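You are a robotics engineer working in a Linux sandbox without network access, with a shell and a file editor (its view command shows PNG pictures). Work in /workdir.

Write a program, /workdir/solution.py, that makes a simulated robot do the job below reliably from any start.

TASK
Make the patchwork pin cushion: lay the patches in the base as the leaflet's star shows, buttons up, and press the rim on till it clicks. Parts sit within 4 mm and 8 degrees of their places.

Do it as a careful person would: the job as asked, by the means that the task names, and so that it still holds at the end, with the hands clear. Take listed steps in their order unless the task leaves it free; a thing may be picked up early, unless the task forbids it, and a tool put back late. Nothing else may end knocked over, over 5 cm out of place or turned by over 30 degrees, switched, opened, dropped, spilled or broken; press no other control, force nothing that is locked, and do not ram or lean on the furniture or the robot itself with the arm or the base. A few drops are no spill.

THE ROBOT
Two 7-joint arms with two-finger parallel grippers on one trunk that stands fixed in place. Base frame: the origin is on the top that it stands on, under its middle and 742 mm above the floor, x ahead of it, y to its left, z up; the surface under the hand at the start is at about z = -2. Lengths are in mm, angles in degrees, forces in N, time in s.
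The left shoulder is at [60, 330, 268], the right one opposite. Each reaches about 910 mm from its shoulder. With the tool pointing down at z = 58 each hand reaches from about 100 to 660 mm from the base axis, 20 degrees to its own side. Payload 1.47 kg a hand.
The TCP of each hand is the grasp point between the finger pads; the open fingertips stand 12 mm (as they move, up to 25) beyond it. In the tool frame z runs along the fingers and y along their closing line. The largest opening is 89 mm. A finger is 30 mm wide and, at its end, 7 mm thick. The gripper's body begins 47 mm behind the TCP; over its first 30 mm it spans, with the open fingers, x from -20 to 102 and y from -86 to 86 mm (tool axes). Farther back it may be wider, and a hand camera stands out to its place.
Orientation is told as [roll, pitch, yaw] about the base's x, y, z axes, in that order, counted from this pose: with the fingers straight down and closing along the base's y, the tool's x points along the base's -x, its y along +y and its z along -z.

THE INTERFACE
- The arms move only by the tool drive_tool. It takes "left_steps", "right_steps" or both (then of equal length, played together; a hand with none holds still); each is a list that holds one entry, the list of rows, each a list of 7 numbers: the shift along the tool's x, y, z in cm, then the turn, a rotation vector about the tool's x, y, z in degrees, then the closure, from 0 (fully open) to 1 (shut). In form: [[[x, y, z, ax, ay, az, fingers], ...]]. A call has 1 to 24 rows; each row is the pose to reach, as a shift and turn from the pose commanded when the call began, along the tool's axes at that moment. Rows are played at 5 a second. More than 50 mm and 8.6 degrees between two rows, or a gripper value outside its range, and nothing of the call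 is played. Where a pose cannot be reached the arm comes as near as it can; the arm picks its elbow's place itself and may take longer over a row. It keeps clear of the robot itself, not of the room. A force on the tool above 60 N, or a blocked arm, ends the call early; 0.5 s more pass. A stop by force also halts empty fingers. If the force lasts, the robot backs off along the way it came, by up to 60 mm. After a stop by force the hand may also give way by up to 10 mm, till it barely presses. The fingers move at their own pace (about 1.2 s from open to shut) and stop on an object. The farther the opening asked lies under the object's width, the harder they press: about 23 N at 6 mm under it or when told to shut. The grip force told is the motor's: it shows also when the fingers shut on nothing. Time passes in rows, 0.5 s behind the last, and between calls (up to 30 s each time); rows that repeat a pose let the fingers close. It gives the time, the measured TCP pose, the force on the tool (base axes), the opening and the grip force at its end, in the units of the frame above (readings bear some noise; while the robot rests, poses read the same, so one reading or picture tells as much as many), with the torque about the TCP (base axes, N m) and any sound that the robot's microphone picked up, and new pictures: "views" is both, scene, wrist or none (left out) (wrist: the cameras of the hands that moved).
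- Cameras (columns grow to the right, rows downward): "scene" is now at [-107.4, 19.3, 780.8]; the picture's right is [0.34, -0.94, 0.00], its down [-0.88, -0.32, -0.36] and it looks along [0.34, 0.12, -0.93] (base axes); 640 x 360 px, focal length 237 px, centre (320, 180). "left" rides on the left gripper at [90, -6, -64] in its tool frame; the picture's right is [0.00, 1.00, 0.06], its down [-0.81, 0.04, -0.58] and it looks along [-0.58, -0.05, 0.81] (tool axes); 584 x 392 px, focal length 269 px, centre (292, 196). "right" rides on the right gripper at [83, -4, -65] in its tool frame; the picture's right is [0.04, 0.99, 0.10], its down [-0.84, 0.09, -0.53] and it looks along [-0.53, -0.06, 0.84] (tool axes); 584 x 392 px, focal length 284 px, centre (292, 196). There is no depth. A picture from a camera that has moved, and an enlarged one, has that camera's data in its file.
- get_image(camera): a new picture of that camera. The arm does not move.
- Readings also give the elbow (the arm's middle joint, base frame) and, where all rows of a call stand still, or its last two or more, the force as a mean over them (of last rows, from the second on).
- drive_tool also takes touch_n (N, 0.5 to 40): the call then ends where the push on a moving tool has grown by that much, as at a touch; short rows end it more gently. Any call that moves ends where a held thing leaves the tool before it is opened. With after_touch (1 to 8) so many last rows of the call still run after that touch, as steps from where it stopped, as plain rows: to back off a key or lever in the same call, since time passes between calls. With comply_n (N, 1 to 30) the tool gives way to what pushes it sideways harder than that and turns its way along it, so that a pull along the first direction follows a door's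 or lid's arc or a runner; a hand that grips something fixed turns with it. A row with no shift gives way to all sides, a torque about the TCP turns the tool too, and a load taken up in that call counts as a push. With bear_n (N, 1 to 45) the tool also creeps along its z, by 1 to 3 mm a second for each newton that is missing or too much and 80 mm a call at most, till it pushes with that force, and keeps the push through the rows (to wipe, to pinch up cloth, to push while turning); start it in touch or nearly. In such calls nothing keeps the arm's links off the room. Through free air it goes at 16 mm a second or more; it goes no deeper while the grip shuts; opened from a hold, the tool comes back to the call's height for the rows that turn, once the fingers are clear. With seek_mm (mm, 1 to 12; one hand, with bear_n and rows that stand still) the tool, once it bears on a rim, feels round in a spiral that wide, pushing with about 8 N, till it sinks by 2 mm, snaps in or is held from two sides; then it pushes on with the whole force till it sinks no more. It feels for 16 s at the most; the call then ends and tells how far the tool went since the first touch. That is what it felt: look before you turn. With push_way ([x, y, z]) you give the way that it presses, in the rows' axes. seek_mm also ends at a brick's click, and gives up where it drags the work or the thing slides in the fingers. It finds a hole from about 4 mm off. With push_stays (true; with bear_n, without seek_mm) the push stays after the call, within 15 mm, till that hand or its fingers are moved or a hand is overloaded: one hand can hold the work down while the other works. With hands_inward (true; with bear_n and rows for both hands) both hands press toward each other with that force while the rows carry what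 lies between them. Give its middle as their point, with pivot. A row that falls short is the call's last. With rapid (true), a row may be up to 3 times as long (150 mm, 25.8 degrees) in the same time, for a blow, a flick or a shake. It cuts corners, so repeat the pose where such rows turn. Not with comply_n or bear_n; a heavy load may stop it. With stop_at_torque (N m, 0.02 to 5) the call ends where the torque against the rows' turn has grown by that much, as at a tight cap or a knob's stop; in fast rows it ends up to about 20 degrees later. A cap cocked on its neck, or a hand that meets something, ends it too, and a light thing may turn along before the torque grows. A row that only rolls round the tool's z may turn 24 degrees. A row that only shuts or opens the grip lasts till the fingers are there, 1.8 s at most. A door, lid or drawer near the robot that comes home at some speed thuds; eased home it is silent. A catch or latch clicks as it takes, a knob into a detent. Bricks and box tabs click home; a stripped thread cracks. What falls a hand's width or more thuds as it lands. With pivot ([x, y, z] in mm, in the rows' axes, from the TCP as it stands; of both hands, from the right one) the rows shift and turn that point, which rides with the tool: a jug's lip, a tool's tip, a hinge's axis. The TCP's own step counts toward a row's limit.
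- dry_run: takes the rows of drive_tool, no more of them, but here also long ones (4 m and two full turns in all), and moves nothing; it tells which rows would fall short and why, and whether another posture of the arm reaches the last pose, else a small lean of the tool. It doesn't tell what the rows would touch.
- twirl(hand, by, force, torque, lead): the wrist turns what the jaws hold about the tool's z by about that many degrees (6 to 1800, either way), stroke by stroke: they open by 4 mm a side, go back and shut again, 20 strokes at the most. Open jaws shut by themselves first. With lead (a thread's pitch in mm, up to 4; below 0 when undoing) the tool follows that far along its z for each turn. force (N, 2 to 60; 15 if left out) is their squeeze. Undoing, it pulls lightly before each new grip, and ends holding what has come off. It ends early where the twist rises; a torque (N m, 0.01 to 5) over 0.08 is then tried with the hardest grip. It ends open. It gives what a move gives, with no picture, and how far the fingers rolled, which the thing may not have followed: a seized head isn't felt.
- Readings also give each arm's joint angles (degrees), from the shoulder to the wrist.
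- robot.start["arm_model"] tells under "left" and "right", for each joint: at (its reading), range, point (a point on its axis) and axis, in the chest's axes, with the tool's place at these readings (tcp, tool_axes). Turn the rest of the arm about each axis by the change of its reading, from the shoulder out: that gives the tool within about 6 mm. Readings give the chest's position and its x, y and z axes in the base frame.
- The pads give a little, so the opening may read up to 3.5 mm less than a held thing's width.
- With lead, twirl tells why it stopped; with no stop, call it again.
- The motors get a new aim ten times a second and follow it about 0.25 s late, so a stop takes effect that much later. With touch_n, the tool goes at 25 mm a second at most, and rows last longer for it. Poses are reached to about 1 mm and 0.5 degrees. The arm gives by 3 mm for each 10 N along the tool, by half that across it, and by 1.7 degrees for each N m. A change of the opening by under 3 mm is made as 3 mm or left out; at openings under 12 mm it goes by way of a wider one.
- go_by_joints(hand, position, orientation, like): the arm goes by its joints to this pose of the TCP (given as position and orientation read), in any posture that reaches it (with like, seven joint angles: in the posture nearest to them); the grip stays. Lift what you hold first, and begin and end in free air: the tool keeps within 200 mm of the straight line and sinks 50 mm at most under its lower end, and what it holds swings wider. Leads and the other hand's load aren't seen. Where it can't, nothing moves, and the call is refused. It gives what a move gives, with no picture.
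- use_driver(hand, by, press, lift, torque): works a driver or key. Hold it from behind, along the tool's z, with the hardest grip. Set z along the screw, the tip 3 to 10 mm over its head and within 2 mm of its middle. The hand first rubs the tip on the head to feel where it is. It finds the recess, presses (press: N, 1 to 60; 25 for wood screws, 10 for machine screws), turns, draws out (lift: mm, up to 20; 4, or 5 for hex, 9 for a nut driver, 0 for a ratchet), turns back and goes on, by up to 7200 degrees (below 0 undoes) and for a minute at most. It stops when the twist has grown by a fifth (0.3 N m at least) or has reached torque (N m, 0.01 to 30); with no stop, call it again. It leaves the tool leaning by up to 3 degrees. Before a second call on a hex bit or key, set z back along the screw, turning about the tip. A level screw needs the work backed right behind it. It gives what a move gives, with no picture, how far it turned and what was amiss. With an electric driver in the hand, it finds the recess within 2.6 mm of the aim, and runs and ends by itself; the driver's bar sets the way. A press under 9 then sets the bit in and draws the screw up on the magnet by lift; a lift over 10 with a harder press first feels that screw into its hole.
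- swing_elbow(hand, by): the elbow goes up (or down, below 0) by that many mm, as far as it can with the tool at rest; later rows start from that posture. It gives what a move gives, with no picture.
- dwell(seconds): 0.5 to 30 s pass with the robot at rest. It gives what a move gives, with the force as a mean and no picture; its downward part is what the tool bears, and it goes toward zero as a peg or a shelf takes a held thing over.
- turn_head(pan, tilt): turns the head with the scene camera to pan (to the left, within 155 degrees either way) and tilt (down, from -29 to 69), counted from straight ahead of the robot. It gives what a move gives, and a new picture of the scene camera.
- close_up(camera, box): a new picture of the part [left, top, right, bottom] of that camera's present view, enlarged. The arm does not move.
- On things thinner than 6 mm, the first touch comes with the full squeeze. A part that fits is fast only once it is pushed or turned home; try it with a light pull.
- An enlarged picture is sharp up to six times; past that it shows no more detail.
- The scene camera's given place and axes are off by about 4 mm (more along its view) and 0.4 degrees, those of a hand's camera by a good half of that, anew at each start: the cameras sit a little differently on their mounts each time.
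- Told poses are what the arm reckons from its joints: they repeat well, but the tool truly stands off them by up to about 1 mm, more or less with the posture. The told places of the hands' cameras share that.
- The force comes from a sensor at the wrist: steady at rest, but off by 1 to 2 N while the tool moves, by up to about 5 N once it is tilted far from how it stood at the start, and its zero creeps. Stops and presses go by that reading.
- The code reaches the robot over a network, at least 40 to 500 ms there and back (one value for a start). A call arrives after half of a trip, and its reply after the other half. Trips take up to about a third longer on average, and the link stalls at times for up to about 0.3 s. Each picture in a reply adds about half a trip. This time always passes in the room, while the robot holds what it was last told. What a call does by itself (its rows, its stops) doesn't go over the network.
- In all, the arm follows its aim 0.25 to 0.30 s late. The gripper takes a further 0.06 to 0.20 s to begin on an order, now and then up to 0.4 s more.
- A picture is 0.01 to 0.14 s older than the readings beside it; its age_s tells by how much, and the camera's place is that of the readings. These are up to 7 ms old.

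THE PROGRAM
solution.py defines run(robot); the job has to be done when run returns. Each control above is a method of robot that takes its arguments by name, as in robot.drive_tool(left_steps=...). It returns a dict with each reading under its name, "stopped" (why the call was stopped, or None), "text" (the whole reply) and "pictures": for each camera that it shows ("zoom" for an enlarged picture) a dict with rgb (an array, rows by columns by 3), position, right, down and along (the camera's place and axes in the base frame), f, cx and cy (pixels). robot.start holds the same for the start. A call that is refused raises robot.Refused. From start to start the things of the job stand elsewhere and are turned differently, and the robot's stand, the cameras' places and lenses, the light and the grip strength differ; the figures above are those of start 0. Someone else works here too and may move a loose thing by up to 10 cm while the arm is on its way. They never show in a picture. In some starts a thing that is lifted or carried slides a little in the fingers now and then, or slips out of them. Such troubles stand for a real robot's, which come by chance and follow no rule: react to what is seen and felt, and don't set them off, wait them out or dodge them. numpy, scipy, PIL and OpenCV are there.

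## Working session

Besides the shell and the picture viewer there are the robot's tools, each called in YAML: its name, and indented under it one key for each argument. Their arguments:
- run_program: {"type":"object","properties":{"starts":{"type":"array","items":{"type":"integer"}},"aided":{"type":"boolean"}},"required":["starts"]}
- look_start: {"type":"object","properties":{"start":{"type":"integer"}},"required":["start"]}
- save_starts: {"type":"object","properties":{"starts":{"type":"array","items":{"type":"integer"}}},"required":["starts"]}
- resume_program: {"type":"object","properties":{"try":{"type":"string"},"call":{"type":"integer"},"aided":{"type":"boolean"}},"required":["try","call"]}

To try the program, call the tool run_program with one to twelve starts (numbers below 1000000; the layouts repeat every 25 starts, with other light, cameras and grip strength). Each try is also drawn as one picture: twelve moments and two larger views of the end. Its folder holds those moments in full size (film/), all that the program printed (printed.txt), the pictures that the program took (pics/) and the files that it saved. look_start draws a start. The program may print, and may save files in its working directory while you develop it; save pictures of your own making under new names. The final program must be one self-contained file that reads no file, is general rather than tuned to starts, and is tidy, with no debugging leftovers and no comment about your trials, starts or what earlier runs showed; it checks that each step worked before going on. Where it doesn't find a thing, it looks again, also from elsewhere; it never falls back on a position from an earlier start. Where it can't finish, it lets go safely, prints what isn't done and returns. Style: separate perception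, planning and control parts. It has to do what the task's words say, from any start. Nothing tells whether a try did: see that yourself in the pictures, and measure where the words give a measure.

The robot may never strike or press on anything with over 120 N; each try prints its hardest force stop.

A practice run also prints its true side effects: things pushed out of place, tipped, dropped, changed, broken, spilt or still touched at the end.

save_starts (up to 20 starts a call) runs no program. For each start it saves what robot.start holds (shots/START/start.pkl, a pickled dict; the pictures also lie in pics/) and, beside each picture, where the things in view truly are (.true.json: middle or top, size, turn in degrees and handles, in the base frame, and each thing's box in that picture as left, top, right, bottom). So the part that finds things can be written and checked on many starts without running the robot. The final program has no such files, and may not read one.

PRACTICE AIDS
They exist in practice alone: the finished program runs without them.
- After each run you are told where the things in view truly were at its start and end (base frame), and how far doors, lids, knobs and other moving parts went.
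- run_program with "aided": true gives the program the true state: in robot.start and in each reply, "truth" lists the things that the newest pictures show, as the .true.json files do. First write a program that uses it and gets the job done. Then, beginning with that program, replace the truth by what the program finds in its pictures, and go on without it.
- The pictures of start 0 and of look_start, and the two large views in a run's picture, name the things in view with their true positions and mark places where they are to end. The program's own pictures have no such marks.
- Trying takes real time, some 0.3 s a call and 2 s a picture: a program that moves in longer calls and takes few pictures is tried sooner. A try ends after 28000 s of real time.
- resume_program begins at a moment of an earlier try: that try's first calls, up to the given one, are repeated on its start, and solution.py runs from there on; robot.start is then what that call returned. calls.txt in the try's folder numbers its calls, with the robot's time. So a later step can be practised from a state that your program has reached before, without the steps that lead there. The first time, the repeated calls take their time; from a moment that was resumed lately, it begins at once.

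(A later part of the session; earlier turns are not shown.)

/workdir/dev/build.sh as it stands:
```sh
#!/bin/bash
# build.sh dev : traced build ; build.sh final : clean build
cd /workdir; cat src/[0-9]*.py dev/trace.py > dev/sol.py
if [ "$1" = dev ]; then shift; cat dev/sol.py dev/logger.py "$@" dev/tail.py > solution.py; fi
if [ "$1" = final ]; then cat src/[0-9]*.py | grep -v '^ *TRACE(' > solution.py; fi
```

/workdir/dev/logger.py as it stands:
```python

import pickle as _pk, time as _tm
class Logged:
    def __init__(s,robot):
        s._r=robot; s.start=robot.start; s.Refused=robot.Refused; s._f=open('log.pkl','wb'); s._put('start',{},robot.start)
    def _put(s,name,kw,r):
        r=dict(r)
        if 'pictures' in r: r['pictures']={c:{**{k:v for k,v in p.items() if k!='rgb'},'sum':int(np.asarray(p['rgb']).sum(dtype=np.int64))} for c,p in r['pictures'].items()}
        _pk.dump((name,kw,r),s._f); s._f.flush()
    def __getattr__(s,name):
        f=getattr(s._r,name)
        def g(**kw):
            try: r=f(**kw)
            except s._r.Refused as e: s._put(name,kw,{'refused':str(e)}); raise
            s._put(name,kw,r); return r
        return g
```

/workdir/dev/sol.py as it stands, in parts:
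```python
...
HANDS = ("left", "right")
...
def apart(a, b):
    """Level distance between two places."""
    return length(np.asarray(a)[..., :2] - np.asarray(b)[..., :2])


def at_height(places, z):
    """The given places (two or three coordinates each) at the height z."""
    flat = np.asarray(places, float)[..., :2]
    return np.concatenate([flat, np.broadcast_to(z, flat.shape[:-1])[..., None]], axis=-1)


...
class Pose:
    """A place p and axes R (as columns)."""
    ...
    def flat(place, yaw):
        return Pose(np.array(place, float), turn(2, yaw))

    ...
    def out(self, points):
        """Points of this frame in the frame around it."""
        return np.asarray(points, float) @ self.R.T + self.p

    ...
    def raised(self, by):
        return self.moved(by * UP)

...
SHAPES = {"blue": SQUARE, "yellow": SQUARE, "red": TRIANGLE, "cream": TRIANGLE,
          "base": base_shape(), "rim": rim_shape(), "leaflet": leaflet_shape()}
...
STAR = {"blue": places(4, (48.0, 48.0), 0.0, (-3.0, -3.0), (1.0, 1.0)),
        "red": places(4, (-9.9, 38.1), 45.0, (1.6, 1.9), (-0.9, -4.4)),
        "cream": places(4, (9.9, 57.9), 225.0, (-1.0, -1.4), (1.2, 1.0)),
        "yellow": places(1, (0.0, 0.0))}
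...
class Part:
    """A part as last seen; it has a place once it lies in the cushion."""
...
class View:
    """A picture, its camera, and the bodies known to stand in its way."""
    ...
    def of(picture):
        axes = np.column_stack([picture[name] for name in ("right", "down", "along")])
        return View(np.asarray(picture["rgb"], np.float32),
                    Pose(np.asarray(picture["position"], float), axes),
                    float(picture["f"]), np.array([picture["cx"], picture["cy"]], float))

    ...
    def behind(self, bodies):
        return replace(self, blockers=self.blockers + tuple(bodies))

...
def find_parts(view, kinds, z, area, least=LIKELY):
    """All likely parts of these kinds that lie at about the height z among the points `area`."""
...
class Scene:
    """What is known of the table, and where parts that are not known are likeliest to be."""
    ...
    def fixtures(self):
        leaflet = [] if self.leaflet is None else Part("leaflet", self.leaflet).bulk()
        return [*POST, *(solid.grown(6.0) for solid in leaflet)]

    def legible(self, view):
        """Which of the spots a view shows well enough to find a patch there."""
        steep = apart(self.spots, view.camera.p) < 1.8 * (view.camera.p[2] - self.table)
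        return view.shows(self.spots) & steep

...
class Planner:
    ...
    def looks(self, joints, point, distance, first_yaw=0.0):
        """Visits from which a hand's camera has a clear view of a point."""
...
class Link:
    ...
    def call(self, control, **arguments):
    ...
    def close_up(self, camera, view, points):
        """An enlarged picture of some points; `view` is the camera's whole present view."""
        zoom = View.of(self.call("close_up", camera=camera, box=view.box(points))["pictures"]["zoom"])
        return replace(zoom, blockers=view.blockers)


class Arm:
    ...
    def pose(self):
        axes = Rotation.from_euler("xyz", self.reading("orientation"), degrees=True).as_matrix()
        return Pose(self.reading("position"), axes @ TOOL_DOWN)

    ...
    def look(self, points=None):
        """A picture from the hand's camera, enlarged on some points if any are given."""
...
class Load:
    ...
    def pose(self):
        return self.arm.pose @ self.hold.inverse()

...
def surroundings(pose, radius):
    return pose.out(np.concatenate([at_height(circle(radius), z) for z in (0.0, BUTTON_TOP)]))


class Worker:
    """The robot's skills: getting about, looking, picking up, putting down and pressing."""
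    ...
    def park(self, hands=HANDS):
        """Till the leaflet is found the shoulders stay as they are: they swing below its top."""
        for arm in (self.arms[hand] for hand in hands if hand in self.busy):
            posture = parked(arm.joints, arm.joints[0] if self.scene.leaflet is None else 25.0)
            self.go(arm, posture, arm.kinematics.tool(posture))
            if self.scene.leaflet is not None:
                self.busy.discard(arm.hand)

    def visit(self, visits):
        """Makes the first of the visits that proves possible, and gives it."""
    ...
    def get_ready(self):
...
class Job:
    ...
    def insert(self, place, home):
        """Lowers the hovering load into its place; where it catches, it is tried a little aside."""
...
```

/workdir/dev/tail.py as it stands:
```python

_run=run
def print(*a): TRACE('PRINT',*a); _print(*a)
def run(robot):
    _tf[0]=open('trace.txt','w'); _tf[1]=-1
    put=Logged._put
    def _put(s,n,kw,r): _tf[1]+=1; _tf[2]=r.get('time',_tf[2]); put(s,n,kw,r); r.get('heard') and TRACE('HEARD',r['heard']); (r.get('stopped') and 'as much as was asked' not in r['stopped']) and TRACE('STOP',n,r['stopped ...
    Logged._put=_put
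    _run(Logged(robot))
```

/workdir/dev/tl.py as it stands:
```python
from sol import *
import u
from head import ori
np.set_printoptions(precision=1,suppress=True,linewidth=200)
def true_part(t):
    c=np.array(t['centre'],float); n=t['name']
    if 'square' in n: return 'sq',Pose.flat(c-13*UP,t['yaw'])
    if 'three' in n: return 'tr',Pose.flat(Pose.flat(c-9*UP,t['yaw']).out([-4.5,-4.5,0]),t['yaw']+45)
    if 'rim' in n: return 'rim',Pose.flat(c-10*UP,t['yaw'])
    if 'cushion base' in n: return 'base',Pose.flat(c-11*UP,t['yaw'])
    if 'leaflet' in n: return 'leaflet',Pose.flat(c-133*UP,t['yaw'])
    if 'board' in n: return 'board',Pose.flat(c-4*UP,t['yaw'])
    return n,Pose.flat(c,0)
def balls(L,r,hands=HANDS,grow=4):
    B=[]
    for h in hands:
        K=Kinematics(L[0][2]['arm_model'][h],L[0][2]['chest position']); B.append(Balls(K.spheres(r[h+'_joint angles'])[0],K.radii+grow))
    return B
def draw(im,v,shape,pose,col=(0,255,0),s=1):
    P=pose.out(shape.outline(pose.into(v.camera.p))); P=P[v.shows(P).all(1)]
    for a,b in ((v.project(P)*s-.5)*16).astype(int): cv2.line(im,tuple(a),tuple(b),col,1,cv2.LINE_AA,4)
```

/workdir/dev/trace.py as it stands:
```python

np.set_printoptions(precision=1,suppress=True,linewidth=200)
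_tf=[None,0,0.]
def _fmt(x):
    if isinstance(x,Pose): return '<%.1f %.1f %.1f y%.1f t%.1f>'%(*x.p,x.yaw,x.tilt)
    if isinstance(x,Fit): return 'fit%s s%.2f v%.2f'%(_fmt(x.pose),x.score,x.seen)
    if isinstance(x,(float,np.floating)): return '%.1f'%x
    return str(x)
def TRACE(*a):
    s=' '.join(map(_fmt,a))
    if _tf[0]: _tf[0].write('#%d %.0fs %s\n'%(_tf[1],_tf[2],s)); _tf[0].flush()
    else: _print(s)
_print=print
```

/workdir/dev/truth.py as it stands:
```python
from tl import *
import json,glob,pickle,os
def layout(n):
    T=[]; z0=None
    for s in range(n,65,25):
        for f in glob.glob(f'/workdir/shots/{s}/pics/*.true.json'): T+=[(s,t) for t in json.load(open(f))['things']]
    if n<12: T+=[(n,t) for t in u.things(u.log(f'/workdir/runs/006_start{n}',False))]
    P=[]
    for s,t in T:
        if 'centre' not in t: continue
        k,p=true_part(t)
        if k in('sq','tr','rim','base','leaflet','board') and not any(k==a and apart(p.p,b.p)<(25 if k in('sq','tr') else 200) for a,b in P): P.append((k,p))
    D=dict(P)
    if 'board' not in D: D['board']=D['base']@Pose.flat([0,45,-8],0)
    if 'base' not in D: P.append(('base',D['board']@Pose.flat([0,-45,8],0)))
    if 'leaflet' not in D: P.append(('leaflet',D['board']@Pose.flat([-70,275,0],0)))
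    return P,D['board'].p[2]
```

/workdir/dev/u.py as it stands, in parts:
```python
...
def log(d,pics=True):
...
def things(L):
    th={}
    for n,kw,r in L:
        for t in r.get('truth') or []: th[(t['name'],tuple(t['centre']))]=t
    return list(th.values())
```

View /workdir/dev/m.png

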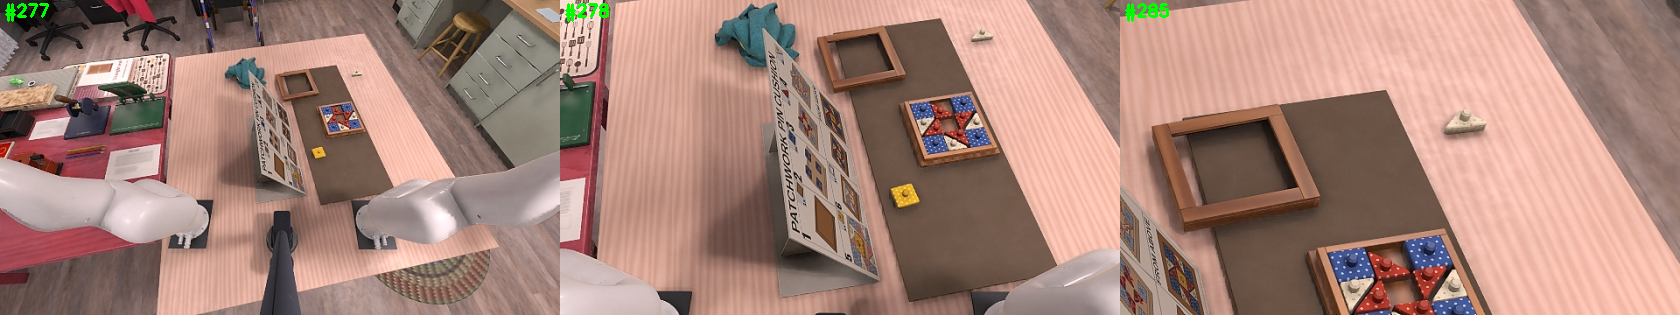

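```bash
cd /workdir && for r in $(ls runs | cut -c1-3 | sort -u); do echo -n "$r: "; ls runs | grep "^$r" | sed 's/.*start//' | tr '\n' ' '; echo; done; head -40 dev/t5.py; head -30 dev/t6.py; head -30 dev/t7.py; df -h . | tail -1
```

```text
003: 0 
004: 0 
005: 0 
006: 0 1 10 11 2 3 4 5 6 7 8 9 
009: 0 
010: 0 
011: 1 2 6 
012: 2 
013: 0 1 2 3 4 5 6 7 
014: 0 
015: 0 
016: 0 
017: 2 
018: 0 1 2 3 4 6 
019: 2 
020: 2 
021: 2 
022: 1 10 11 12 13 15 2 4 6 7 8 9 
from tl import *
import pickle
from scipy.optimize import least_squares
R=pickle.load(open('/tmp/R0.pkl','rb'))+pickle.load(open('/tmp/R6.pkl','rb'))
D=[]
for s in range(12):
    L=u.log(f'../runs/006_start{s}'); T=[true_part(t) for t in u.things(L)]; lf=[p for k,p in T if k=='leaflet'][0]
    v=View.of(L[4][2]['pictures']['scene'])
    E=[e for e in R if e[0]==s and 5<=e[1]<=10 and e[3] and e[5]>.82 and e[3][1] in('sq','tr')]
    px=v.project(np.array([[*e[4],14] for e in E])); W=np.array([T[e[3][0]][1].p+12*UP for e in E])
    cam=lambda x:Pose(v.camera.p+x[:3],from_rotvec(x[3:])@v.camera.R)
    x=least_squares(lambda x:np.r_[(replace(v,camera=cam(x)).project(W)-px).ravel()/.3,x[:3]/5,x[3:]/.4],np.zeros(6),loss='soft_l1').x; print(s,x.round(1))
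    for i in range(5,11):
        w=replace(View.of(L[i][2]['pictures']['zoom']),camera=cam(x)); g=cv2.GaussianBlur(w.rgb,(0,0),1.5)
        D.append((lf,replace(w,rgb=cv2.Sobel(g,-1,1,0)),replace(w,rgb=cv2.Sobel(g,-1,0,1))))
def sc(lines):
    t=0;n=0
    for lf,gx,gy in D:
        P=lf.out(np.concatenate([cut_line(a,b,12) for a,b in lines])); P=P[gx.shows(P).all(1)]
        if len(P)==0: continue
        e=gx.project(P); a=unit(e[:,1]-e[:,0]); m=length(gx.sample(e[:,0])*a[:,1:]-gy.sample(e[:,0])*a[:,:1]); o=length(gx.sample(e[:,0])*a[:,:1]+gy.sample(e[:,0])*a[:,1:]); t+=(m/(m+15+4*o)).sum(); n+=len(m)
    return t/n
def best(f,*G): print(sorted([(round(float(sc(f(*k))),3),k) for k in itertools.product(*G)])[::-1][:4])
best(lambda y,z:[((-190,y,z),(190,y,z))],range(10,60,3),range(245,290,3))
best(lambda y,z:[((-190,y,z),(190,y,z))],range(-104,-70,2),range(0,12,3))
best(lambda w,y,yb:[((k*w,yb,4),(k*w,y,264)) for k in(-1,1)],range(190,214,2),range(24,48,4),(-94,-90,-86))
best(lambda w,y,yb:[((k*w,yb,4),(k*w,y,180)) for k in(-1,1)],range(114,134,2),range(0,48,6),(96,90,84))
from truth import *
import time,sys
for n in map(int,sys.argv[1:]):
    P,z=layout(n); d=pickle.load(open(f'../shots/{n}/start.pkl','rb')); D=dict(P); t0=time.time()
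    K={h:Kinematics(d['arm_model'][h],d['chest position']) for h in HANDS}; J={h:np.array(d[h+'_joint angles']) for h in HANDS}
    sc=Scene(z,D['leaflet'],[Part('base',D['base'])]); pl=Planner(K,sc); out=[f"q1 {J['left'][0]:.0f} {J['right'][0]:.0f}"]
    J={h:parked(J[h],J[h][0]) for h in HANDS}; act=None; cnt={'sq':0,'tr':0}
    def go(h,q,load=np.zeros((0,3))):
        r=pl.route(h,J,q,load)
        if r is None: J[h]=q; return 'NOWAY'
        zz=max(K[h].frames(np.linspace(a,b,20))[0][:,7,2].max() for a,b in zip([J[h]]+r,r)); J[h]=q; return f'{len(r)}'+(f'^{zz:.0f}' if len(load) and zz>150 else '')
    for k,p in P:
        if k not in('sq','tr','rim'): continue
        kind={'sq':'blue','tr':'cream','rim':'rim'}[k]; part=Part(kind,p)
        if k=='rim': tg=[D['base'].raised(11)]
        else: tg=[D['base']@STAR[kind][cnt[k]%4]]; cnt[k]+=1
        T=pl.transfers(J,part,tg,True); tag=''
        if not T:
            tag='STAGE '; T=pl.transfers(J,part,[D['base']@Pose.flat([170,0,0],y) for y in range(0,int(part.shape.period),45)],False)
        if not T: out.append(f'FAIL {k} {p.p}'); continue
        t=T[0]; pk=''
        o=HANDS[1-HANDS.index(t.hand)]
        if act!=t.hand: pk='p'+go(o,parked(J[o]))+' '
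        act=t.hand; a=go(t.hand,t.posture); e=pl.deliveries(t.hand,J,part.shape,t.grip.tool,[t.target])[0]; b=go(t.hand,e[2],load_points(part.shape,t.grip.tool))
        pitch=180-t.grip.tool.tilt
        out.append(f'{pk}{tag}{k}{t.hand[0].upper()}'+(f'({p.p[0]:.0f},{p.p[1]:.0f})/{pitch:.0f} c{t.cost:.0f}' if pitch>1 or t.cost>130 else '')+(f' {a},{b}' if a+b!='11' else ''))
    print(n,round(time.time()-t0),' | '.join(out),flush=True)
from tl import *
import glob,pickle
V=[View.of(u.load('../runs/009_start0/pics/007_right')),View.of(u.load('../runs/006_start0/pics/006_zoom'))]
for s,i in((8,11),(10,14),(4,11),(3,14)):
    V.append(View.of(list(u.log(f'../runs/006_start{s}')[i][2]['pictures'].values())[0]))
B=[((-40,60),(-20,20),(60,100))]
ims=[]
for v in V:
    c=v.project(np.array([0,0,60.])); h=130/v.pixel_size(np.array([0,0,60.])); s=200/h
    im=cv2.warpAffine(v.rgb,np.array([[s,0,200-s*(c[0]-.5)],[0,s,200-s*(c[1]-.5)]]),(400,400),flags=cv2.INTER_CUBIC); im=(255*(im.clip(0,255)/255)**.6).astype('u1')
    pr=lambda P:((v.project(np.array(P,float))-c)*s+200).astype(int)
    for b in B:
        C=list(itertools.product(*b))
        for p,q in itertools.combinations(C,2):
            if sum(x!=y for x,y in zip(p,q))==1: cv2.line(im,tuple(pr(p)),tuple(pr(q)),(0,255,0),1)
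    for z in(0,30):
        for q in pr(at_height(circle(55,24),z)): cv2.circle(im,tuple(q),1,(255,0,0),-1)
    ims.append(im)
u.save('m.png',np.vstack([np.hstack(ims[:3]),np.hstack(ims[3:])]))
/dev/vda        252G  3.6G   78G   5% /
```

```bash
cd /workdir && python - <<'E'
import sys; sys.path.insert(0,'dev')
from tl import *
L=u.log('runs/022_start15')
for i in range(0,18):
    n,kw,r=L[i]
    for c,p in r.get('pictures',{}).items(): print(i,n,kw,p['rgb'].shape,round(p['f']))
print(L[7][2]['text'])
E
cat > /tmp/r2.py <<'E'
import sys; sys.path.insert(0,'dev')
from tl import *
import sol
for s in (15,1,8,11,12):
    L=u.log('runs/022_start%d'%s)
    i=[k for k,l in enumerate(L) if l[0]=='turn_head'][0]
    T=[true_part(t) for t in u.things(L[:20])]
    lf=dict(T)['leaflet']; R={}
    for k in range(i+2,i+12):
        if L[k][0]!='close_up' or L[k][1].get('camera','scene')!='scene': continue
        v=View.of(list(L[k][2]['pictures'].values())[0]).behind(balls(L,L[i][2]))
        sc=Scene(); sc.leaflet=lf; v=v.behind(sc.fixtures())
        if not sc.legible(v).any(): continue
        for p in find_parts(v,STAR,1,sc.spots[sc.legible(v)],0.5):
            j=min(range(len(T)),key=lambda j:apart(T[j][1].p,p.pose.p))
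            R.setdefault(j if apart(T[j][1].p,p.pose.p)<25 else -1,[]).append('%s %.2f'%(p.kind[0],p.score)+(str(p.pose.p[:2].round()) if apart(T[j][1].p,p.pose.p)>=25 else ''))
    print(s,'false',[x for x in R.get(-1,[]) if float(x[2:6])>.6])
    for j,(k,p) in enumerate(T):
        if k in('sq','tr') and max([float(x[2:6]) for x in R.get(j,[])],default=0)<.8: print('   ',k,p.p,R.get(j))
E
python /tmp/r2.py
```

```text
0 start {} (360, 640, 3) 240
0 start {} (392, 584, 3) 239
0 start {} (392, 584, 3) 238
6 turn_head {'pan': 0.0, 'tilt': 62.0} (360, 640, 3) 240
7 close_up {'camera': 'scene', 'box': [288, 63, 367, 241]} (360, 640, 3) 485
8 close_up {'camera': 'scene', 'box': [349, 102, 436, 173]} (360, 640, 3) 1216
9 close_up {'camera': 'scene', 'box': [301, 68, 378, 126]} (360, 640, 3) 1488
10 close_up {'camera': 'scene', 'box': [298, 186, 542, 322]} (360, 640, 3) 629
11 close_up {'camera': 'scene', 'box': [98, 186, 342, 322]} (360, 640, 3) 629
12 close_up {'camera': 'scene', 'box': [302, 115, 502, 214]} (360, 640, 3) 767
13 close_up {'camera': 'scene', 'box': [139, 115, 338, 213]} (360, 640, 3) 771
14 close_up {'camera': 'scene', 'box': [305, 54, 472, 135]} (360, 640, 3) 919
15 close_up {'camera': 'scene', 'box': [168, 54, 335, 135]} (360, 640, 3) 919
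2.02 times; it has an f, cx and cy of its own
15 false ['c 0.80[633. 678.]', 'c 0.79[630. 708.]', 'c 0.70[689. 629.]', 'c 0.66[692. 605.]']
    sq [ 219. -387.    2.] None
    tr [ 289.8 -381.5    2. ] None
    tr [ 846.3 -396.    -6. ] None
1 false ['c 0.62[ -41. -297.]']
    tr [ 333.5 -399.3    0. ] None
    sq [ 197. -470.   -8.] None
8 false []
    sq [165. 364.  -1.] ['b 0.64']
11 false ['c 0.76[ 860. -192.]', 'r 0.87[ 649. -291.]', 'r 0.67[270. 534.]', 'r 0.69[ 649. -291.]', 'c 0.69[375. 628.]', 'r 0.68[311. 558.]', 'r 0.68[287. 546.]', 'c 0.67[419. 661.]', 'r 0.66[267. 533.]', 'b 0.92[ 880. -355.]', 'r 0.90[ 649. -291.]', 'c 0.78[ 860. -192.]']
    sq [ 296. -428.    1.] None
    sq [ 906. -355.   -7.] None
    sq [ 246. -341.    1.] ['b 0.52', 'b 0.53']
    tr [ 361.8 -399.2    1. ] None
    tr [ 673.8 -298.1   -7. ] None
    tr [ 884.3 -186.1   -7. ] None
12 false ['c 0.67[541. -88.]', 'c 0.61[475. 252.]', 'c 0.61[ 271. -193.]']
    tr [870.1 312.2  -3. ] ['c 0.68']
```

```bash
cd /workdir && cat > dev/ex8.py <<'E'

def run(robot):
    w=Worker(robot); w.get_ready(); sc=w.scene
    w.park(sorted(HANDS, key=lambda hand: -abs(w.arms[hand].pose.p[1])))
    r=w.link.call("turn_head", pan=0.0, tilt=62.0); view = View.of(r["pictures"]["scene"]); T=r['truth']+robot.start['truth']
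    g=lambda n:[Pose.flat(t['centre'],t['yaw']) for t in T if n in t['name']]
    lf=g('leaflet')[0].raised(-133); sc.leaflet=lf; sc.table=lf.p[2]
    w.link.close_up("scene", view, lf.out(1.3 * SHAPES["leaflet"].edges))
    for xs in ((-130, 290), (190, 630), (530, 1040)):
        for ys in ((-620, 60), (-60, 620)):
            w.link.close_up("scene", view, at_height(list(itertools.product(xs, ys)), 10.0)); T+=w.link.readings['truth']
    fr=g('cushion base')[:1]+g('rim')[:1]
    for f in fr: w.link.close_up("scene", view, surroundings(f,170.0))
    sc.parts=[Part('base',fr[0] if len(fr)==2 else g('board')[0])]
    P=sorted(g('three'),key=lambda p:p.p[2]-apart(p.p,fr[0].p)/100)
    for p in (P[0],fr[-1]):
        spot=at_height(p.p+w.random.uniform(-70,70,3),15.)
        try:
            arm=w.arms[w.visit(w.planner.looks(w.joints,spot,290.)).hand]
            arm.look(surroundings(Pose.flat(spot, 0.0), 170.0))
        except Setback as s: print(s)
    try: w.park()
    except Setback as s: print(s)
    w.link.call("turn_head", pan=0.0, tilt=-28.0)
E
dev/build.sh dev dev/ex8.py
```

```text
(no output)
```

run_program:
  starts: [25,28,30,39,41,42,43,44,45,46,47,48]
  aided: true

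```text
start 25: the program ran to its end; ended at 31 s after 24 calls; force stops 0; side effects: none; picture: runs/023_start25/film.png
truly, at the start (base frame, mm): square patch middle [403.0, 333.0, 19.0], turned -82.0 degrees; square patch middle [193.0, 492.0, 19.0], turned -92.0 degrees; square patch middle [401.0, 418.0, 19.0], turned -83.0 degrees; square patch middle [86.0, -82.0, 11.0], turned -93.0 degrees; square patch middle [293.0, 495.0, 19.0], turned -91.0 degrees; three-cornered patch middle [192.0, 417.0, 15.0], turned -84.0 degrees; three-cornered patch middle [201.0, 28.0, 15.0], turned -86.0 degrees; three-cornered patch middle [291.0, 420.0, 15.0], turned -83.0 degrees; three-cornered patch middle [201.0, 323.0, 15.0], turned 88.0 degrees; three-cornered patch middle [-9.0, -188.0, 7.0], turned 148.0 degrees; three-cornered patch middle [307.0, 327.0, 15.0], turned 90.0 degrees; three-cornered patch middle [413.0, 243.0, 15.0], turned 96.0 degrees; cushion rim middle [360.0, -179.0, 16.0], turned -92.0 degrees; pin cushion leaflet middle [602.0, 233.0, 131.0], turned -87.0 degrees; brown project board middle [308.0, 175.0, 2.0], turned -88.0 degrees; weighted cushion base middle [263.0, 174.0, 17.0], turned -88.0 degrees
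truly, at the end (base frame, mm): square patch middle [403.0, 333.0, 19.0], turned -82.0 degrees; square patch middle [193.0, 492.0, 19.0], turned -92.0 degrees; square patch middle [401.0, 418.0, 19.0], turned -83.0 degrees; square patch middle [293.0, 495.0, 19.0], turned -91.0 degrees; three-cornered patch middle [192.0, 417.0, 15.0], turned -84.0 degrees; three-cornered patch middle [201.0, 28.0, 15.0], turned -86.0 degrees; three-cornered patch middle [291.0, 420.0, 15.0], turned -83.0 degrees; three-cornered patch middle [201.0, 323.0, 15.0], turned 88.0 degrees; three-cornered patch middle [307.0, 327.0, 15.0], turned 90.0 degrees; three-cornered patch middle [413.0, 243.0, 15.0], turned 96.0 degrees; cushion rim middle [360.0, -179.0, 16.0], turned -92.0 degrees

start 28: the program ran to its end; ended at 44 s after 26 calls; force stops 0; side effects: none; picture: runs/023_start28/film.png
truly, at the start (base frame, mm): square patch middle [478.0, 212.0, 17.0], turned -90.0 degrees; square patch middle [290.0, 396.0, 17.0], turned -100.0 degrees; square patch middle [486.0, 296.0, 17.0], turned -91.0 degrees; square patch middle [70.0, -204.0, 9.0], turned -11.0 degrees; square patch middle [390.0, 386.0, 17.0], turned -99.0 degrees; three-cornered patch middle [279.0, 323.0, 13.0], turned -92.0 degrees; three-cornered patch middle [237.0, -65.0, 13.0], turned -94.0 degrees; three-cornered patch middle [489.0, 383.0, 13.0], turned -99.0 degrees; three-cornered patch middle [378.0, 313.0, 13.0], turned -91.0 degrees; three-cornered patch middle [276.0, 228.0, 13.0], turned 80.0 degrees; three-cornered patch middle [-36.0, -216.0, 5.0], turned -56.0 degrees; three-cornered patch middle [381.0, 218.0, 13.0], turned 82.0 degrees; three-cornered patch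 middle [475.0, 121.0, 13.0], turned 88.0 degrees; cushion rim middle [398.0, -276.0, 14.0], turned 11.0 degrees; pin cushion leaflet middle [651.0, 145.0, 129.0], turned -99.0 degrees; weighted cushion base middle [318.0, 72.0, 15.0], turned -96.0 degrees
truly, at the end (base frame, mm): square patch middle [478.0, 212.0, 17.0], turned -90.0 degrees; square patch middle [486.0, 296.0, 17.0], turned -91.0 degrees; square patch middle [390.0, 386.0, 17.0], turned -99.0 degrees; three-cornered patch middle [489.0, 383.0, 13.0], turned -99.0 degrees; three-cornered patch middle [378.0, 313.0, 13.0], turned -91.0 degrees; three-cornered patch middle [381.0, 218.0, 13.0], turned 82.0 degrees; three-cornered patch middle [475.0, 121.0, 13.0], turned 88.0 degrees; cushion rim middle [398.0, -276.0, 14.0], turned 11.0 degrees

start 30: the program ran to its end; ended at 34 s after 24 calls; force stops 0; side effects: none; picture: runs/023_start30/film.png
truly, at the start (base frame, mm): square patch middle [491.0, 289.0, 20.0], turned -92.0 degrees; square patch middle [310.0, 480.0, 20.0], turned -102.0 degrees; square patch middle [502.0, 373.0, 20.0], turned -93.0 degrees; square patch middle [109.0, -218.0, 12.0], turned -105.0 degrees; square patch middle [409.0, 466.0, 20.0], turned -101.0 degrees; three-cornered patch middle [296.0, 406.0, 16.0], turned -94.0 degrees; three-cornered patch middle [242.0, 20.0, 16.0], turned -96.0 degrees; three-cornered patch middle [508.0, 460.0, 16.0], turned -101.0 degrees; three-cornered patch middle [395.0, 393.0, 16.0], turned -93.0 degrees; three-cornered patch middle [290.0, 312.0, 16.0], turned 78.0 degrees; three-cornered patch middle [134.0, -82.0, 8.0], turned 11.0 degrees; three-cornered patch middle [486.0, 199.0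, 16.0], turned 86.0 degrees; cushion rim middle [429.0, -140.0, 17.0], turned 65.0 degrees; weighted cushion base middle [327.0, 155.0, 18.0], turned -98.0 degrees; pin cushion leaflet middle [673.0, 196.0, 132.0], turned -94.0 degrees; brown project board middle [371.0, 149.0, 3.0], turned -98.0 degrees
truly, at the end (base frame, mm): square patch middle [491.0, 289.0, 20.0], turned -92.0 degrees; square patch middle [310.0, 480.0, 20.0], turned -102.0 degrees; square patch middle [502.0, 373.0, 20.0], turned -93.0 degrees; square patch middle [109.0, -218.0, 12.0], turned -105.0 degrees; square patch middle [409.0, 466.0, 20.0], turned -101.0 degrees; three-cornered patch middle [242.0, 20.0, 16.0], turned -96.0 degrees; three-cornered patch middle [508.0, 460.0, 16.0], turned -101.0 degrees; three-cornered patch middle [395.0, 393.0, 16.0], turned -93.0 degrees; three-cornered patch middle [134.0, -82.0, 8.0], turned 11.0 degrees; three-cornered patch middle [486.0, 199.0, 16.0], turned 86.0 degrees; cushion rim middle [429.0, -140.0, 17.0], turned 65.0 degrees

start 39: the program ran to its end; ended at 31 s after 25 calls; force stops 0; side effects: none; picture: runs/023_start39/film.png
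truly, at the start (base frame, mm): square patch middle [347.0, -117.0, 16.0], turned 28.0 degrees; square patch middle [675.0, -431.0, 16.0], turned 100.0 degrees; square patch middle [457.0, -404.0, 16.0], turned 109.0 degrees; square patch middle [519.0, 260.0, 10.0], turned 141.0 degrees; square patch middle [578.0, -456.0, 16.0], turned 101.0 degrees; three-cornered patch middle [660.0, -358.0, 12.0], turned 108.0 degrees; three-cornered patch middle [566.0, 20.0, 12.0], turned 106.0 degrees; three-cornered patch middle [484.0, -487.0, 12.0], turned 101.0 degrees; three-cornered patch middle [564.0, -383.0, 12.0], turned 109.0 degrees; three-cornered patch middle [631.0, -268.0, 12.0], turned -80.0 degrees; three-cornered patch middle [631.0, 222.0, 4.0], turned 140.0 degrees; three-cornered patch middle [528.0, -295.0, 12.0], turned -78.0 degrees; three-cornered patch middle [407.0, -236.0, 12.0], turned -72.0 degrees; cushion rim middle [353.0, 80.0, 13.0], turned 129.0 degrees; pin cushion leaflet middle [243.0, -314.0, 128.0], turned 104.0 degrees; weighted cushion base middle [538.0, -136.0, 14.0], turned 104.0 degrees
truly, at the end (base frame, mm): square patch middle [519.0, 260.0, 10.0], turned 141.0 degrees; three-cornered patch middle [566.0, 20.0, 12.0], turned 106.0 degrees; three-cornered patch middle [631.0, -268.0, 12.0], turned -80.0 degrees; three-cornered patch middle [631.0, 222.0, 4.0], turned 140.0 degrees; cushion rim middle [353.0, 80.0, 13.0], turned 129.0 degrees

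start 41: the program ran to its end; ended at 36 s after 24 calls; force stops 0; side effects: none; picture: runs/023_start41/film.png
truly, at the start (base frame, mm): square patch middle [420.0, -110.0, 17.0], turned 92.0 degrees; square patch middle [611.0, -291.0, 17.0], turned 82.0 degrees; square patch middle [413.0, -195.0, 17.0], turned 91.0 degrees; square patch middle [879.0, 373.0, 9.0], turned -18.0 degrees; square patch middle [512.0, -283.0, 17.0], turned 83.0 degrees; three-cornered patch middle [621.0, -217.0, 13.0], turned 90.0 degrees; three-cornered patch middle [716.0, 194.0, 5.0], turned -95.0 degrees; three-cornered patch middle [412.0, -282.0, 13.0], turned 83.0 degrees; three-cornered patch middle [521.0, -209.0, 13.0], turned 91.0 degrees; three-cornered patch middle [622.0, -122.0, 13.0], turned -98.0 degrees; three-cornered patch middle [765.0, 330.0, 5.0], turned -134.0 degrees; three-cornered patch middle [516.0, -114.0, 13.0], turned -96.0 degrees; three-cornered patch middle [420.0, -19.0, 13.0], turned -90.0 degrees; cushion rim middle [467.0, 317.0, 14.0], turned -99.0 degrees; pin cushion leaflet middle [237.0, -12.0, 129.0], turned 90.0 degrees; brown project board middle [532.0, 37.0, 0.0], turned 86.0 degrees
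truly, at the end (base frame, mm): square patch middle [420.0, -110.0, 17.0], turned 92.0 degrees; square patch middle [611.0, -291.0, 17.0], turned 82.0 degrees; square patch middle [413.0, -195.0, 17.0], turned 91.0 degrees; square patch middle [879.0, 373.0, 9.0], turned -18.0 degrees; three-cornered patch middle [621.0, -217.0, 13.0], turned 90.0 degrees; three-cornered patch middle [716.0, 194.0, 5.0], turned -95.0 degrees; three-cornered patch middle [521.0, -209.0, 13.0], turned 91.0 degrees; three-cornered patch middle [622.0, -122.0, 13.0], turned -98.0 degrees; three-cornered patch middle [765.0, 330.0, 5.0], turned -134.0 degrees; three-cornered patch middle [516.0, -114.0, 13.0], turned -96.0 degrees; three-cornered patch middle [420.0, -19.0, 13.0], turned -90.0 degrees; cushion rim middle [467.0, 317.0, 14.0], turned -99.0 degrees

start 42: the program ran to its end; ended at 35 s after 24 calls; force stops 0; side effects: none; picture: runs/023_start42/film.png
truly, at the start (base frame, mm): square patch middle [385.0, 263.0, 12.0], turned -87.0 degrees; square patch middle [188.0, 438.0, 12.0], turned -97.0 degrees; square patch middle [389.0, 348.0, 12.0], turned -88.0 degrees; square patch middle [29.0, -155.0, 4.0], turned 16.0 degrees; square patch middle [288.0, 433.0, 12.0], turned -96.0 degrees; three-cornered patch middle [181.0, 364.0, 8.0], turned -89.0 degrees; three-cornered patch middle [159.0, -25.0, 8.0], turned -91.0 degrees; three-cornered patch middle [388.0, 435.0, 8.0], turned -96.0 degrees; three-cornered patch middle [281.0, 359.0, 8.0], turned -88.0 degrees; three-cornered patch middle [183.0, 269.0, 8.0], turned 83.0 degrees; three-cornered patch middle [4.0, -233.0, 0.0], turned -102.0 degrees; three-cornered patch middle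 [289.0, 265.0, 8.0], turned 85.0 degrees; three-cornered patch middle [387.0, 173.0, 8.0], turned 91.0 degrees; cushion rim middle [310.0, -216.0, 9.0], turned -7.0 degrees; pin cushion leaflet middle [552.0, 144.0, 123.0], turned -90.0 degrees; brown project board middle [278.0, 113.0, -5.0], turned -93.0 degrees
truly, at the end (base frame, mm): square patch middle [385.0, 263.0, 12.0], turned -87.0 degrees; square patch middle [188.0, 438.0, 12.0], turned -97.0 degrees; square patch middle [389.0, 348.0, 12.0], turned -88.0 degrees; square patch middle [288.0, 433.0, 12.0], turned -96.0 degrees; three-cornered patch middle [181.0, 364.0, 8.0], turned -89.0 degrees; three-cornered patch middle [159.0, -25.0, 8.0], turned -91.0 degrees; three-cornered patch middle [388.0, 435.0, 8.0], turned -96.0 degrees; three-cornered patch middle [281.0, 359.0, 8.0], turned -88.0 degrees; three-cornered patch middle [289.0, 265.0, 8.0], turned 85.0 degrees; cushion rim middle [310.0, -216.0, 9.0], turned -7.0 degrees

start 43: the program crashed; ended at 13 s after 6 calls; force stops 0; side effects: none; picture: runs/023_start43/film.png
truly, at the start (base frame, mm): square patch middle [459.0, 330.0, 16.0], turned -85.0 degrees; square patch middle [258.0, 500.0, 16.0], turned -95.0 degrees; square patch middle [461.0, 415.0, 16.0], turned -86.0 degrees; square patch middle [15.0, -206.0, 9.0], turned -106.0 degrees; square patch middle [358.0, 498.0, 16.0], turned -94.0 degrees; three-cornered patch middle [252.0, 425.0, 12.0], turned -87.0 degrees; three-cornered patch middle [241.0, 36.0, 12.0], turned -89.0 degrees; three-cornered patch middle [458.0, 502.0, 12.0], turned -94.0 degrees; three-cornered patch middle [352.0, 423.0, 12.0], turned -86.0 degrees; three-cornered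 patch middle [257.0, 331.0, 12.0], turned 85.0 degrees; three-cornered patch middle [126.0, -178.0, 4.0], turned 21.0 degrees; three-cornered patch middle [363.0, 329.0, 12.0], turned 87.0 degrees; three-cornered patch middle [464.0, 240.0, 12.0], turned 93.0 degrees; cushion rim middle [406.0, -111.0, 13.0], turned -82.0 degrees; brown project board middle [356.0, 178.0, 0.0], turned -91.0 degrees; weighted cushion base middle [311.0, 179.0, 15.0], turned -91.0 degrees
truly, at the end (base frame, mm): square patch middle [459.0, 330.0, 16.0], turned -85.0 degrees; square patch middle [258.0, 500.0, 16.0], turned -95.0 degrees; square patch middle [461.0, 415.0, 16.0], turned -86.0 degrees; square patch middle [15.0, -206.0, 9.0], turned -106.0 degrees; square patch middle [358.0, 498.0, 16.0], turned -94.0 degrees; three-cornered patch middle [252.0, 425.0, 12.0], turned -87.0 degrees; three-cornered patch middle [241.0, 36.0, 12.0], turned -89.0 degrees; three-cornered patch middle [458.0, 502.0, 12.0], turned -94.0 degrees; three-cornered patch middle [352.0, 423.0, 12.0], turned -86.0 degrees; three-cornered patch middle [257.0, 331.0, 12.0], turned 85.0 degrees; three-cornered patch middle [126.0, -178.0, 4.0], turned 21.0 degrees; three-cornered patch middle [363.0, 329.0, 12.0], turned 87.0 degrees; three-cornered patch middle [464.0, 240.0, 12.0], turned 93.0 degrees; cushion rim middle [406.0, -111.0, 13.0], turned -82.0 degrees
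Traceback (most recent call last):
  File "solution.py", line 2003, in run
    _run(Logged(robot))
    ~~~~^^^^^^^^^^^^^^^
  File "solution.py", line 1977, in run
    lf=g('leaflet')[0].raised(-133); sc.leaflet=lf; sc.table=lf.p[2]
       ~~~~~~~~~~~~^^^
IndexError: list index out of range

start 44: the program ran to its end; ended at 38 s after 27 calls; force stops 0; side effects: none; picture: runs/023_start44/film.png
truly, at the start (base frame, mm): square patch middle [429.0, 34.0, 20.0], turned -70.0 degrees; square patch middle [191.0, 145.0, 20.0], turned -80.0 degrees; square patch middle [409.0, 117.0, 20.0], turned -71.0 degrees; square patch middle [288.0, 169.0, 20.0], turned -79.0 degrees; three-cornered patch middle [205.0, 72.0, 16.0], turned -72.0 degrees; three-cornered patch middle [296.0, -307.0, 16.0], turned -74.0 degrees; three-cornered patch middle [383.0, 200.0, 16.0], turned -79.0 degrees; three-cornered patch middle [302.0, 96.0, 16.0], turned -71.0 degrees; three-cornered patch middle [233.0, -18.0, 16.0], turned 100.0 degrees; three-cornered patch middle [337.0, 8.0, 16.0], turned 102.0 degrees; three-cornered patch middle [458.0, -52.0, 16.0], turned 108.0 degrees; cushion rim middle [535.0, -413.0, 17.0], turned 82.0 degrees; pin cushion leaflet middle [617.0, 14.0, 132.0], turned -73.0 degrees; brown project board middle [369.0, -140.0, 3.0], turned -76.0 degrees; weighted cushion base middle [326.0, -151.0, 18.0], turned -76.0 degrees; teal t-shirt middle [795.0, -427.0, 27.0], its own corners (two of the hem, then the upper outer ends) [[730.0, -425.0, 1.0], [779.0, -503.0, 1.0], [814.0, -522.0, 0.0], [733.0, -358.0, 0.0]], the middle of its top edge [897.0, -424.0, 1.0], 20% lying open
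truly, at the end (base frame, mm): square patch middle [429.0, 34.0, 20.0], turned -70.0 degrees; square patch middle [409.0, 117.0, 20.0], turned -71.0 degrees; square patch middle [227.0, -460.0, 12.0], turned 126.0 degrees; three-cornered patch middle [296.0, -307.0, 16.0], turned -74.0 degrees; three-cornered patch middle [179.0, -566.0, 8.0], turned -41.0 degrees; three-cornered patch middle [458.0, -52.0, 16.0], turned 108.0 degrees; cushion rim middle [535.0, -413.0, 17.0], turned 82.0 degrees

start 45: the program ran to its end; ended at 30 s after 24 calls; force stops 0; side effects: none; picture: runs/023_start45/film.png
truly, at the start (base frame, mm): square patch middle [467.0, 19.0, 12.0], turned -42.0 degrees; square patch middle [206.0, 420.0, 12.0], turned -87.0 degrees; square patch middle [419.0, 367.0, 12.0], turned -78.0 degrees; square patch middle [111.0, -150.0, 4.0], turned 54.0 degrees; square patch middle [305.0, 433.0, 12.0], turned -86.0 degrees; three-cornered patch middle [211.0, 346.0, 8.0], turned -79.0 degrees; three-cornered patch middle [258.0, -41.0, 8.0], turned -81.0 degrees; three-cornered patch middle [403.0, 452.0, 8.0], turned -86.0 degrees; three-cornered patch middle [310.0, 358.0, 8.0], turned -78.0 degrees; three-cornered patch middle [229.0, 253.0, 8.0], turned 93.0 degrees; three-cornered patch middle [116.0, -233.0, 0.0], turned -86.0 degrees; three-cornered patch middle [335.0, 267.0, 8.0], turned 95.0 degrees; three-cornered patch middle [448.0, 193.0, 8.0], turned 101.0 degrees; cushion rim middle [482.0, -165.0, 9.0], turned 30.0 degrees; pin cushion leaflet middle [627.0, 222.0, 124.0], turned -82.0 degrees; brown project board middle [350.0, 116.0, -5.0], turned -83.0 degrees
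truly, at the end (base frame, mm): square patch middle [467.0, 19.0, 12.0], turned -42.0 degrees; square patch middle [419.0, 367.0, 12.0], turned -78.0 degrees; three-cornered patch middle [258.0, -41.0, 8.0], turned -81.0 degrees; three-cornered patch middle [403.0, 452.0, 8.0], turned -86.0 degrees; three-cornered patch middle [116.0, -233.0, 0.0], turned -86.0 degrees; three-cornered patch middle [448.0, 193.0, 8.0], turned 101.0 degrees; cushion rim middle [482.0, -165.0, 9.0], turned 30.0 degrees

start 46: the program ran to its end; ended at 34 s after 23 calls; force stops 0; side effects: none; picture: runs/023_start46/film.png
truly, at the start (base frame, mm): square patch middle [407.0, 334.0, 16.0], turned -75.0 degrees; square patch middle [393.0, 418.0, 16.0], turned -76.0 degrees; square patch middle [69.0, -145.0, 8.0], turned -113.0 degrees; square patch middle [277.0, 479.0, 16.0], turned -84.0 degrees; three-cornered patch middle [248.0, 4.0, 11.0], turned -79.0 degrees; three-cornered patch middle [374.0, 502.0, 11.0], turned -84.0 degrees; three-cornered patch middle [285.0, 405.0, 11.0], turned -76.0 degrees; three-cornered patch middle [208.0, 297.0, 11.0], turned 95.0 degrees; three-cornered patch middle [272.0, -90.0, 11.0], turned 102.0 degrees; three-cornered patch middle [313.0, 314.0, 11.0], turned 97.0 degrees; three-cornered patch middle [429.0, 246.0, 11.0], turned 103.0 degrees; cushion rim middle [447.0, -190.0, 12.0], turned 6.0 degrees; weighted cushion base middle [290.0, 157.0, 14.0], turned -81.0 degrees; brown project board middle [334.0, 164.0, -1.0], turned -81.0 degrees; pin cushion leaflet middle [587.0, 328.0, 127.0], turned -84.0 degrees
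truly, at the end (base frame, mm): square patch middle [407.0, 334.0, 16.0], turned -75.0 degrees; square patch middle [393.0, 418.0, 16.0], turned -76.0 degrees; square patch middle [69.0, -145.0, 8.0], turned -113.0 degrees; square patch middle [277.0, 479.0, 16.0], turned -84.0 degrees; three-cornered patch middle [248.0, 4.0, 11.0], turned -79.0 degrees; three-cornered patch middle [374.0, 502.0, 11.0], turned -84.0 degrees; three-cornered patch middle [285.0, 405.0, 11.0], turned -76.0 degrees; three-cornered patch middle [272.0, -90.0, 11.0], turned 102.0 degrees; three-cornered patch middle [313.0, 314.0, 11.0], turned 97.0 degrees; three-cornered patch middle [429.0, 246.0, 11.0], turned 103.0 degrees; cushion rim middle [447.0, -190.0, 12.0], turned 6.0 degrees

start 47: the program ran to its end; ended at 31 s after 26 calls; force stops 0; side effects: none; picture: runs/023_start47/film.png
truly, at the start (base frame, mm): square patch middle [435.0, 235.0, 20.0], turned -83.0 degrees; square patch middle [228.0, 397.0, 20.0], turned -93.0 degrees; square patch middle [434.0, 320.0, 20.0], turned -84.0 degrees; square patch middle [205.0, -322.0, 14.0], turned -30.0 degrees; square patch middle [328.0, 398.0, 20.0], turned -92.0 degrees; three-cornered patch middle [225.0, 322.0, 16.0], turned -85.0 degrees; three-cornered patch middle [228.0, -68.0, 16.0], turned -87.0 degrees; three-cornered patch middle [428.0, 406.0, 16.0], turned -92.0 degrees; three-cornered patch middle [325.0, 324.0, 16.0], turned -84.0 degrees; three-cornered patch middle [233.0, 228.0, 16.0], turned 87.0 degrees; three-cornered patch middle [141.0, -244.0, 8.0], turned -98.0 degrees; three-cornered patch middle [339.0, 230.0, 16.0], turned 89.0 degrees; three-cornered patch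 middle [444.0, 144.0, 16.0], turned 95.0 degrees; cushion rim middle [432.0, -243.0, 17.0], turned 120.0 degrees; pin cushion leaflet middle [625.0, 148.0, 132.0], turned -92.0 degrees; brown project board middle [338.0, 78.0, 3.0], turned -89.0 degrees
truly, at the end (base frame, mm): square patch middle [435.0, 235.0, 20.0], turned -83.0 degrees; square patch middle [434.0, 320.0, 20.0], turned -84.0 degrees; square patch middle [328.0, 398.0, 20.0], turned -92.0 degrees; three-cornered patch middle [228.0, -68.0, 16.0], turned -87.0 degrees; three-cornered patch middle [428.0, 406.0, 16.0], turned -92.0 degrees; three-cornered patch middle [325.0, 324.0, 16.0], turned -84.0 degrees; three-cornered patch middle [141.0, -244.0, 8.0], turned -98.0 degrees; three-cornered patch middle [339.0, 230.0, 16.0], turned 89.0 degrees; three-cornered patch middle [444.0, 144.0, 16.0], turned 95.0 degrees; cushion rim middle [432.0, -243.0, 17.0], turned 120.0 degrees

start 48: the program crashed; ended at 14 s after 7 calls; force stops 0; side effects: none; picture: runs/023_start48/film.png
truly, at the start (base frame, mm): square patch middle [507.0, 232.0, 11.0], turned -94.0 degrees; square patch middle [334.0, 430.0, 11.0], turned -104.0 degrees; square patch middle [522.0, 315.0, 11.0], turned -95.0 degrees; square patch middle [159.0, -195.0, 6.0], turned -66.0 degrees; square patch middle [433.0, 413.0, 11.0], turned -103.0 degrees; three-cornered patch middle [317.0, 357.0, 7.0], turned -96.0 degrees; three-cornered patch middle [247.0, -26.0, 7.0], turned -98.0 degrees; three-cornered patch middle [532.0, 402.0, 7.0], turned -103.0 degrees; three-cornered patch middle [416.0, 340.0, 7.0], turned -95.0 degrees; three-cornered patch middle [307.0, 263.0, 7.0],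 turned 76.0 degrees; three-cornered patch middle [90.0, -105.0, -1.0], turned -166.0 degrees; three-cornered patch middle [412.0, 245.0, 7.0], turned 78.0 degrees; three-cornered patch middle [498.0, 141.0, 7.0], turned 84.0 degrees; cushion rim middle [418.0, -175.0, 8.0], turned 94.0 degrees; weighted cushion base middle [337.0, 104.0, 10.0], turned -100.0 degrees; brown project board middle [382.0, 97.0, -5.0], turned -100.0 degrees
truly, at the end (base frame, mm): square patch middle [507.0, 232.0, 11.0], turned -94.0 degrees; square patch middle [334.0, 430.0, 11.0], turned -104.0 degrees; square patch middle [522.0, 315.0, 11.0], turned -95.0 degrees; square patch middle [159.0, -195.0, 6.0], turned -66.0 degrees; square patch middle [433.0, 413.0, 11.0], turned -103.0 degrees; three-cornered patch middle [317.0, 357.0, 7.0], turned -96.0 degrees; three-cornered patch middle [247.0, -26.0, 7.0], turned -98.0 degrees; three-cornered patch middle [532.0, 402.0, 7.0], turned -103.0 degrees; three-cornered patch middle [416.0, 340.0, 7.0], turned -95.0 degrees; three-cornered patch middle [307.0, 263.0, 7.0], turned 76.0 degrees; three-cornered patch middle [90.0, -105.0, -1.0], turned -166.0 degrees; three-cornered patch middle [412.0, 245.0, 7.0], turned 78.0 degrees; three-cornered patch middle [498.0, 141.0, 7.0], turned 84.0 degrees; cushion rim middle [418.0, -175.0, 8.0], turned 94.0 degrees
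Traceback (most recent call last):
  File "solution.py", line 2003, in run
    _run(Logged(robot))
    ~~~~^^^^^^^^^^^^^^^
  File "solution.py", line 1977, in run
    lf=g('leaflet')[0].raised(-133); sc.leaflet=lf; sc.table=lf.p[2]
       ~~~~~~~~~~~~^^^
IndexError: list index out of range
```

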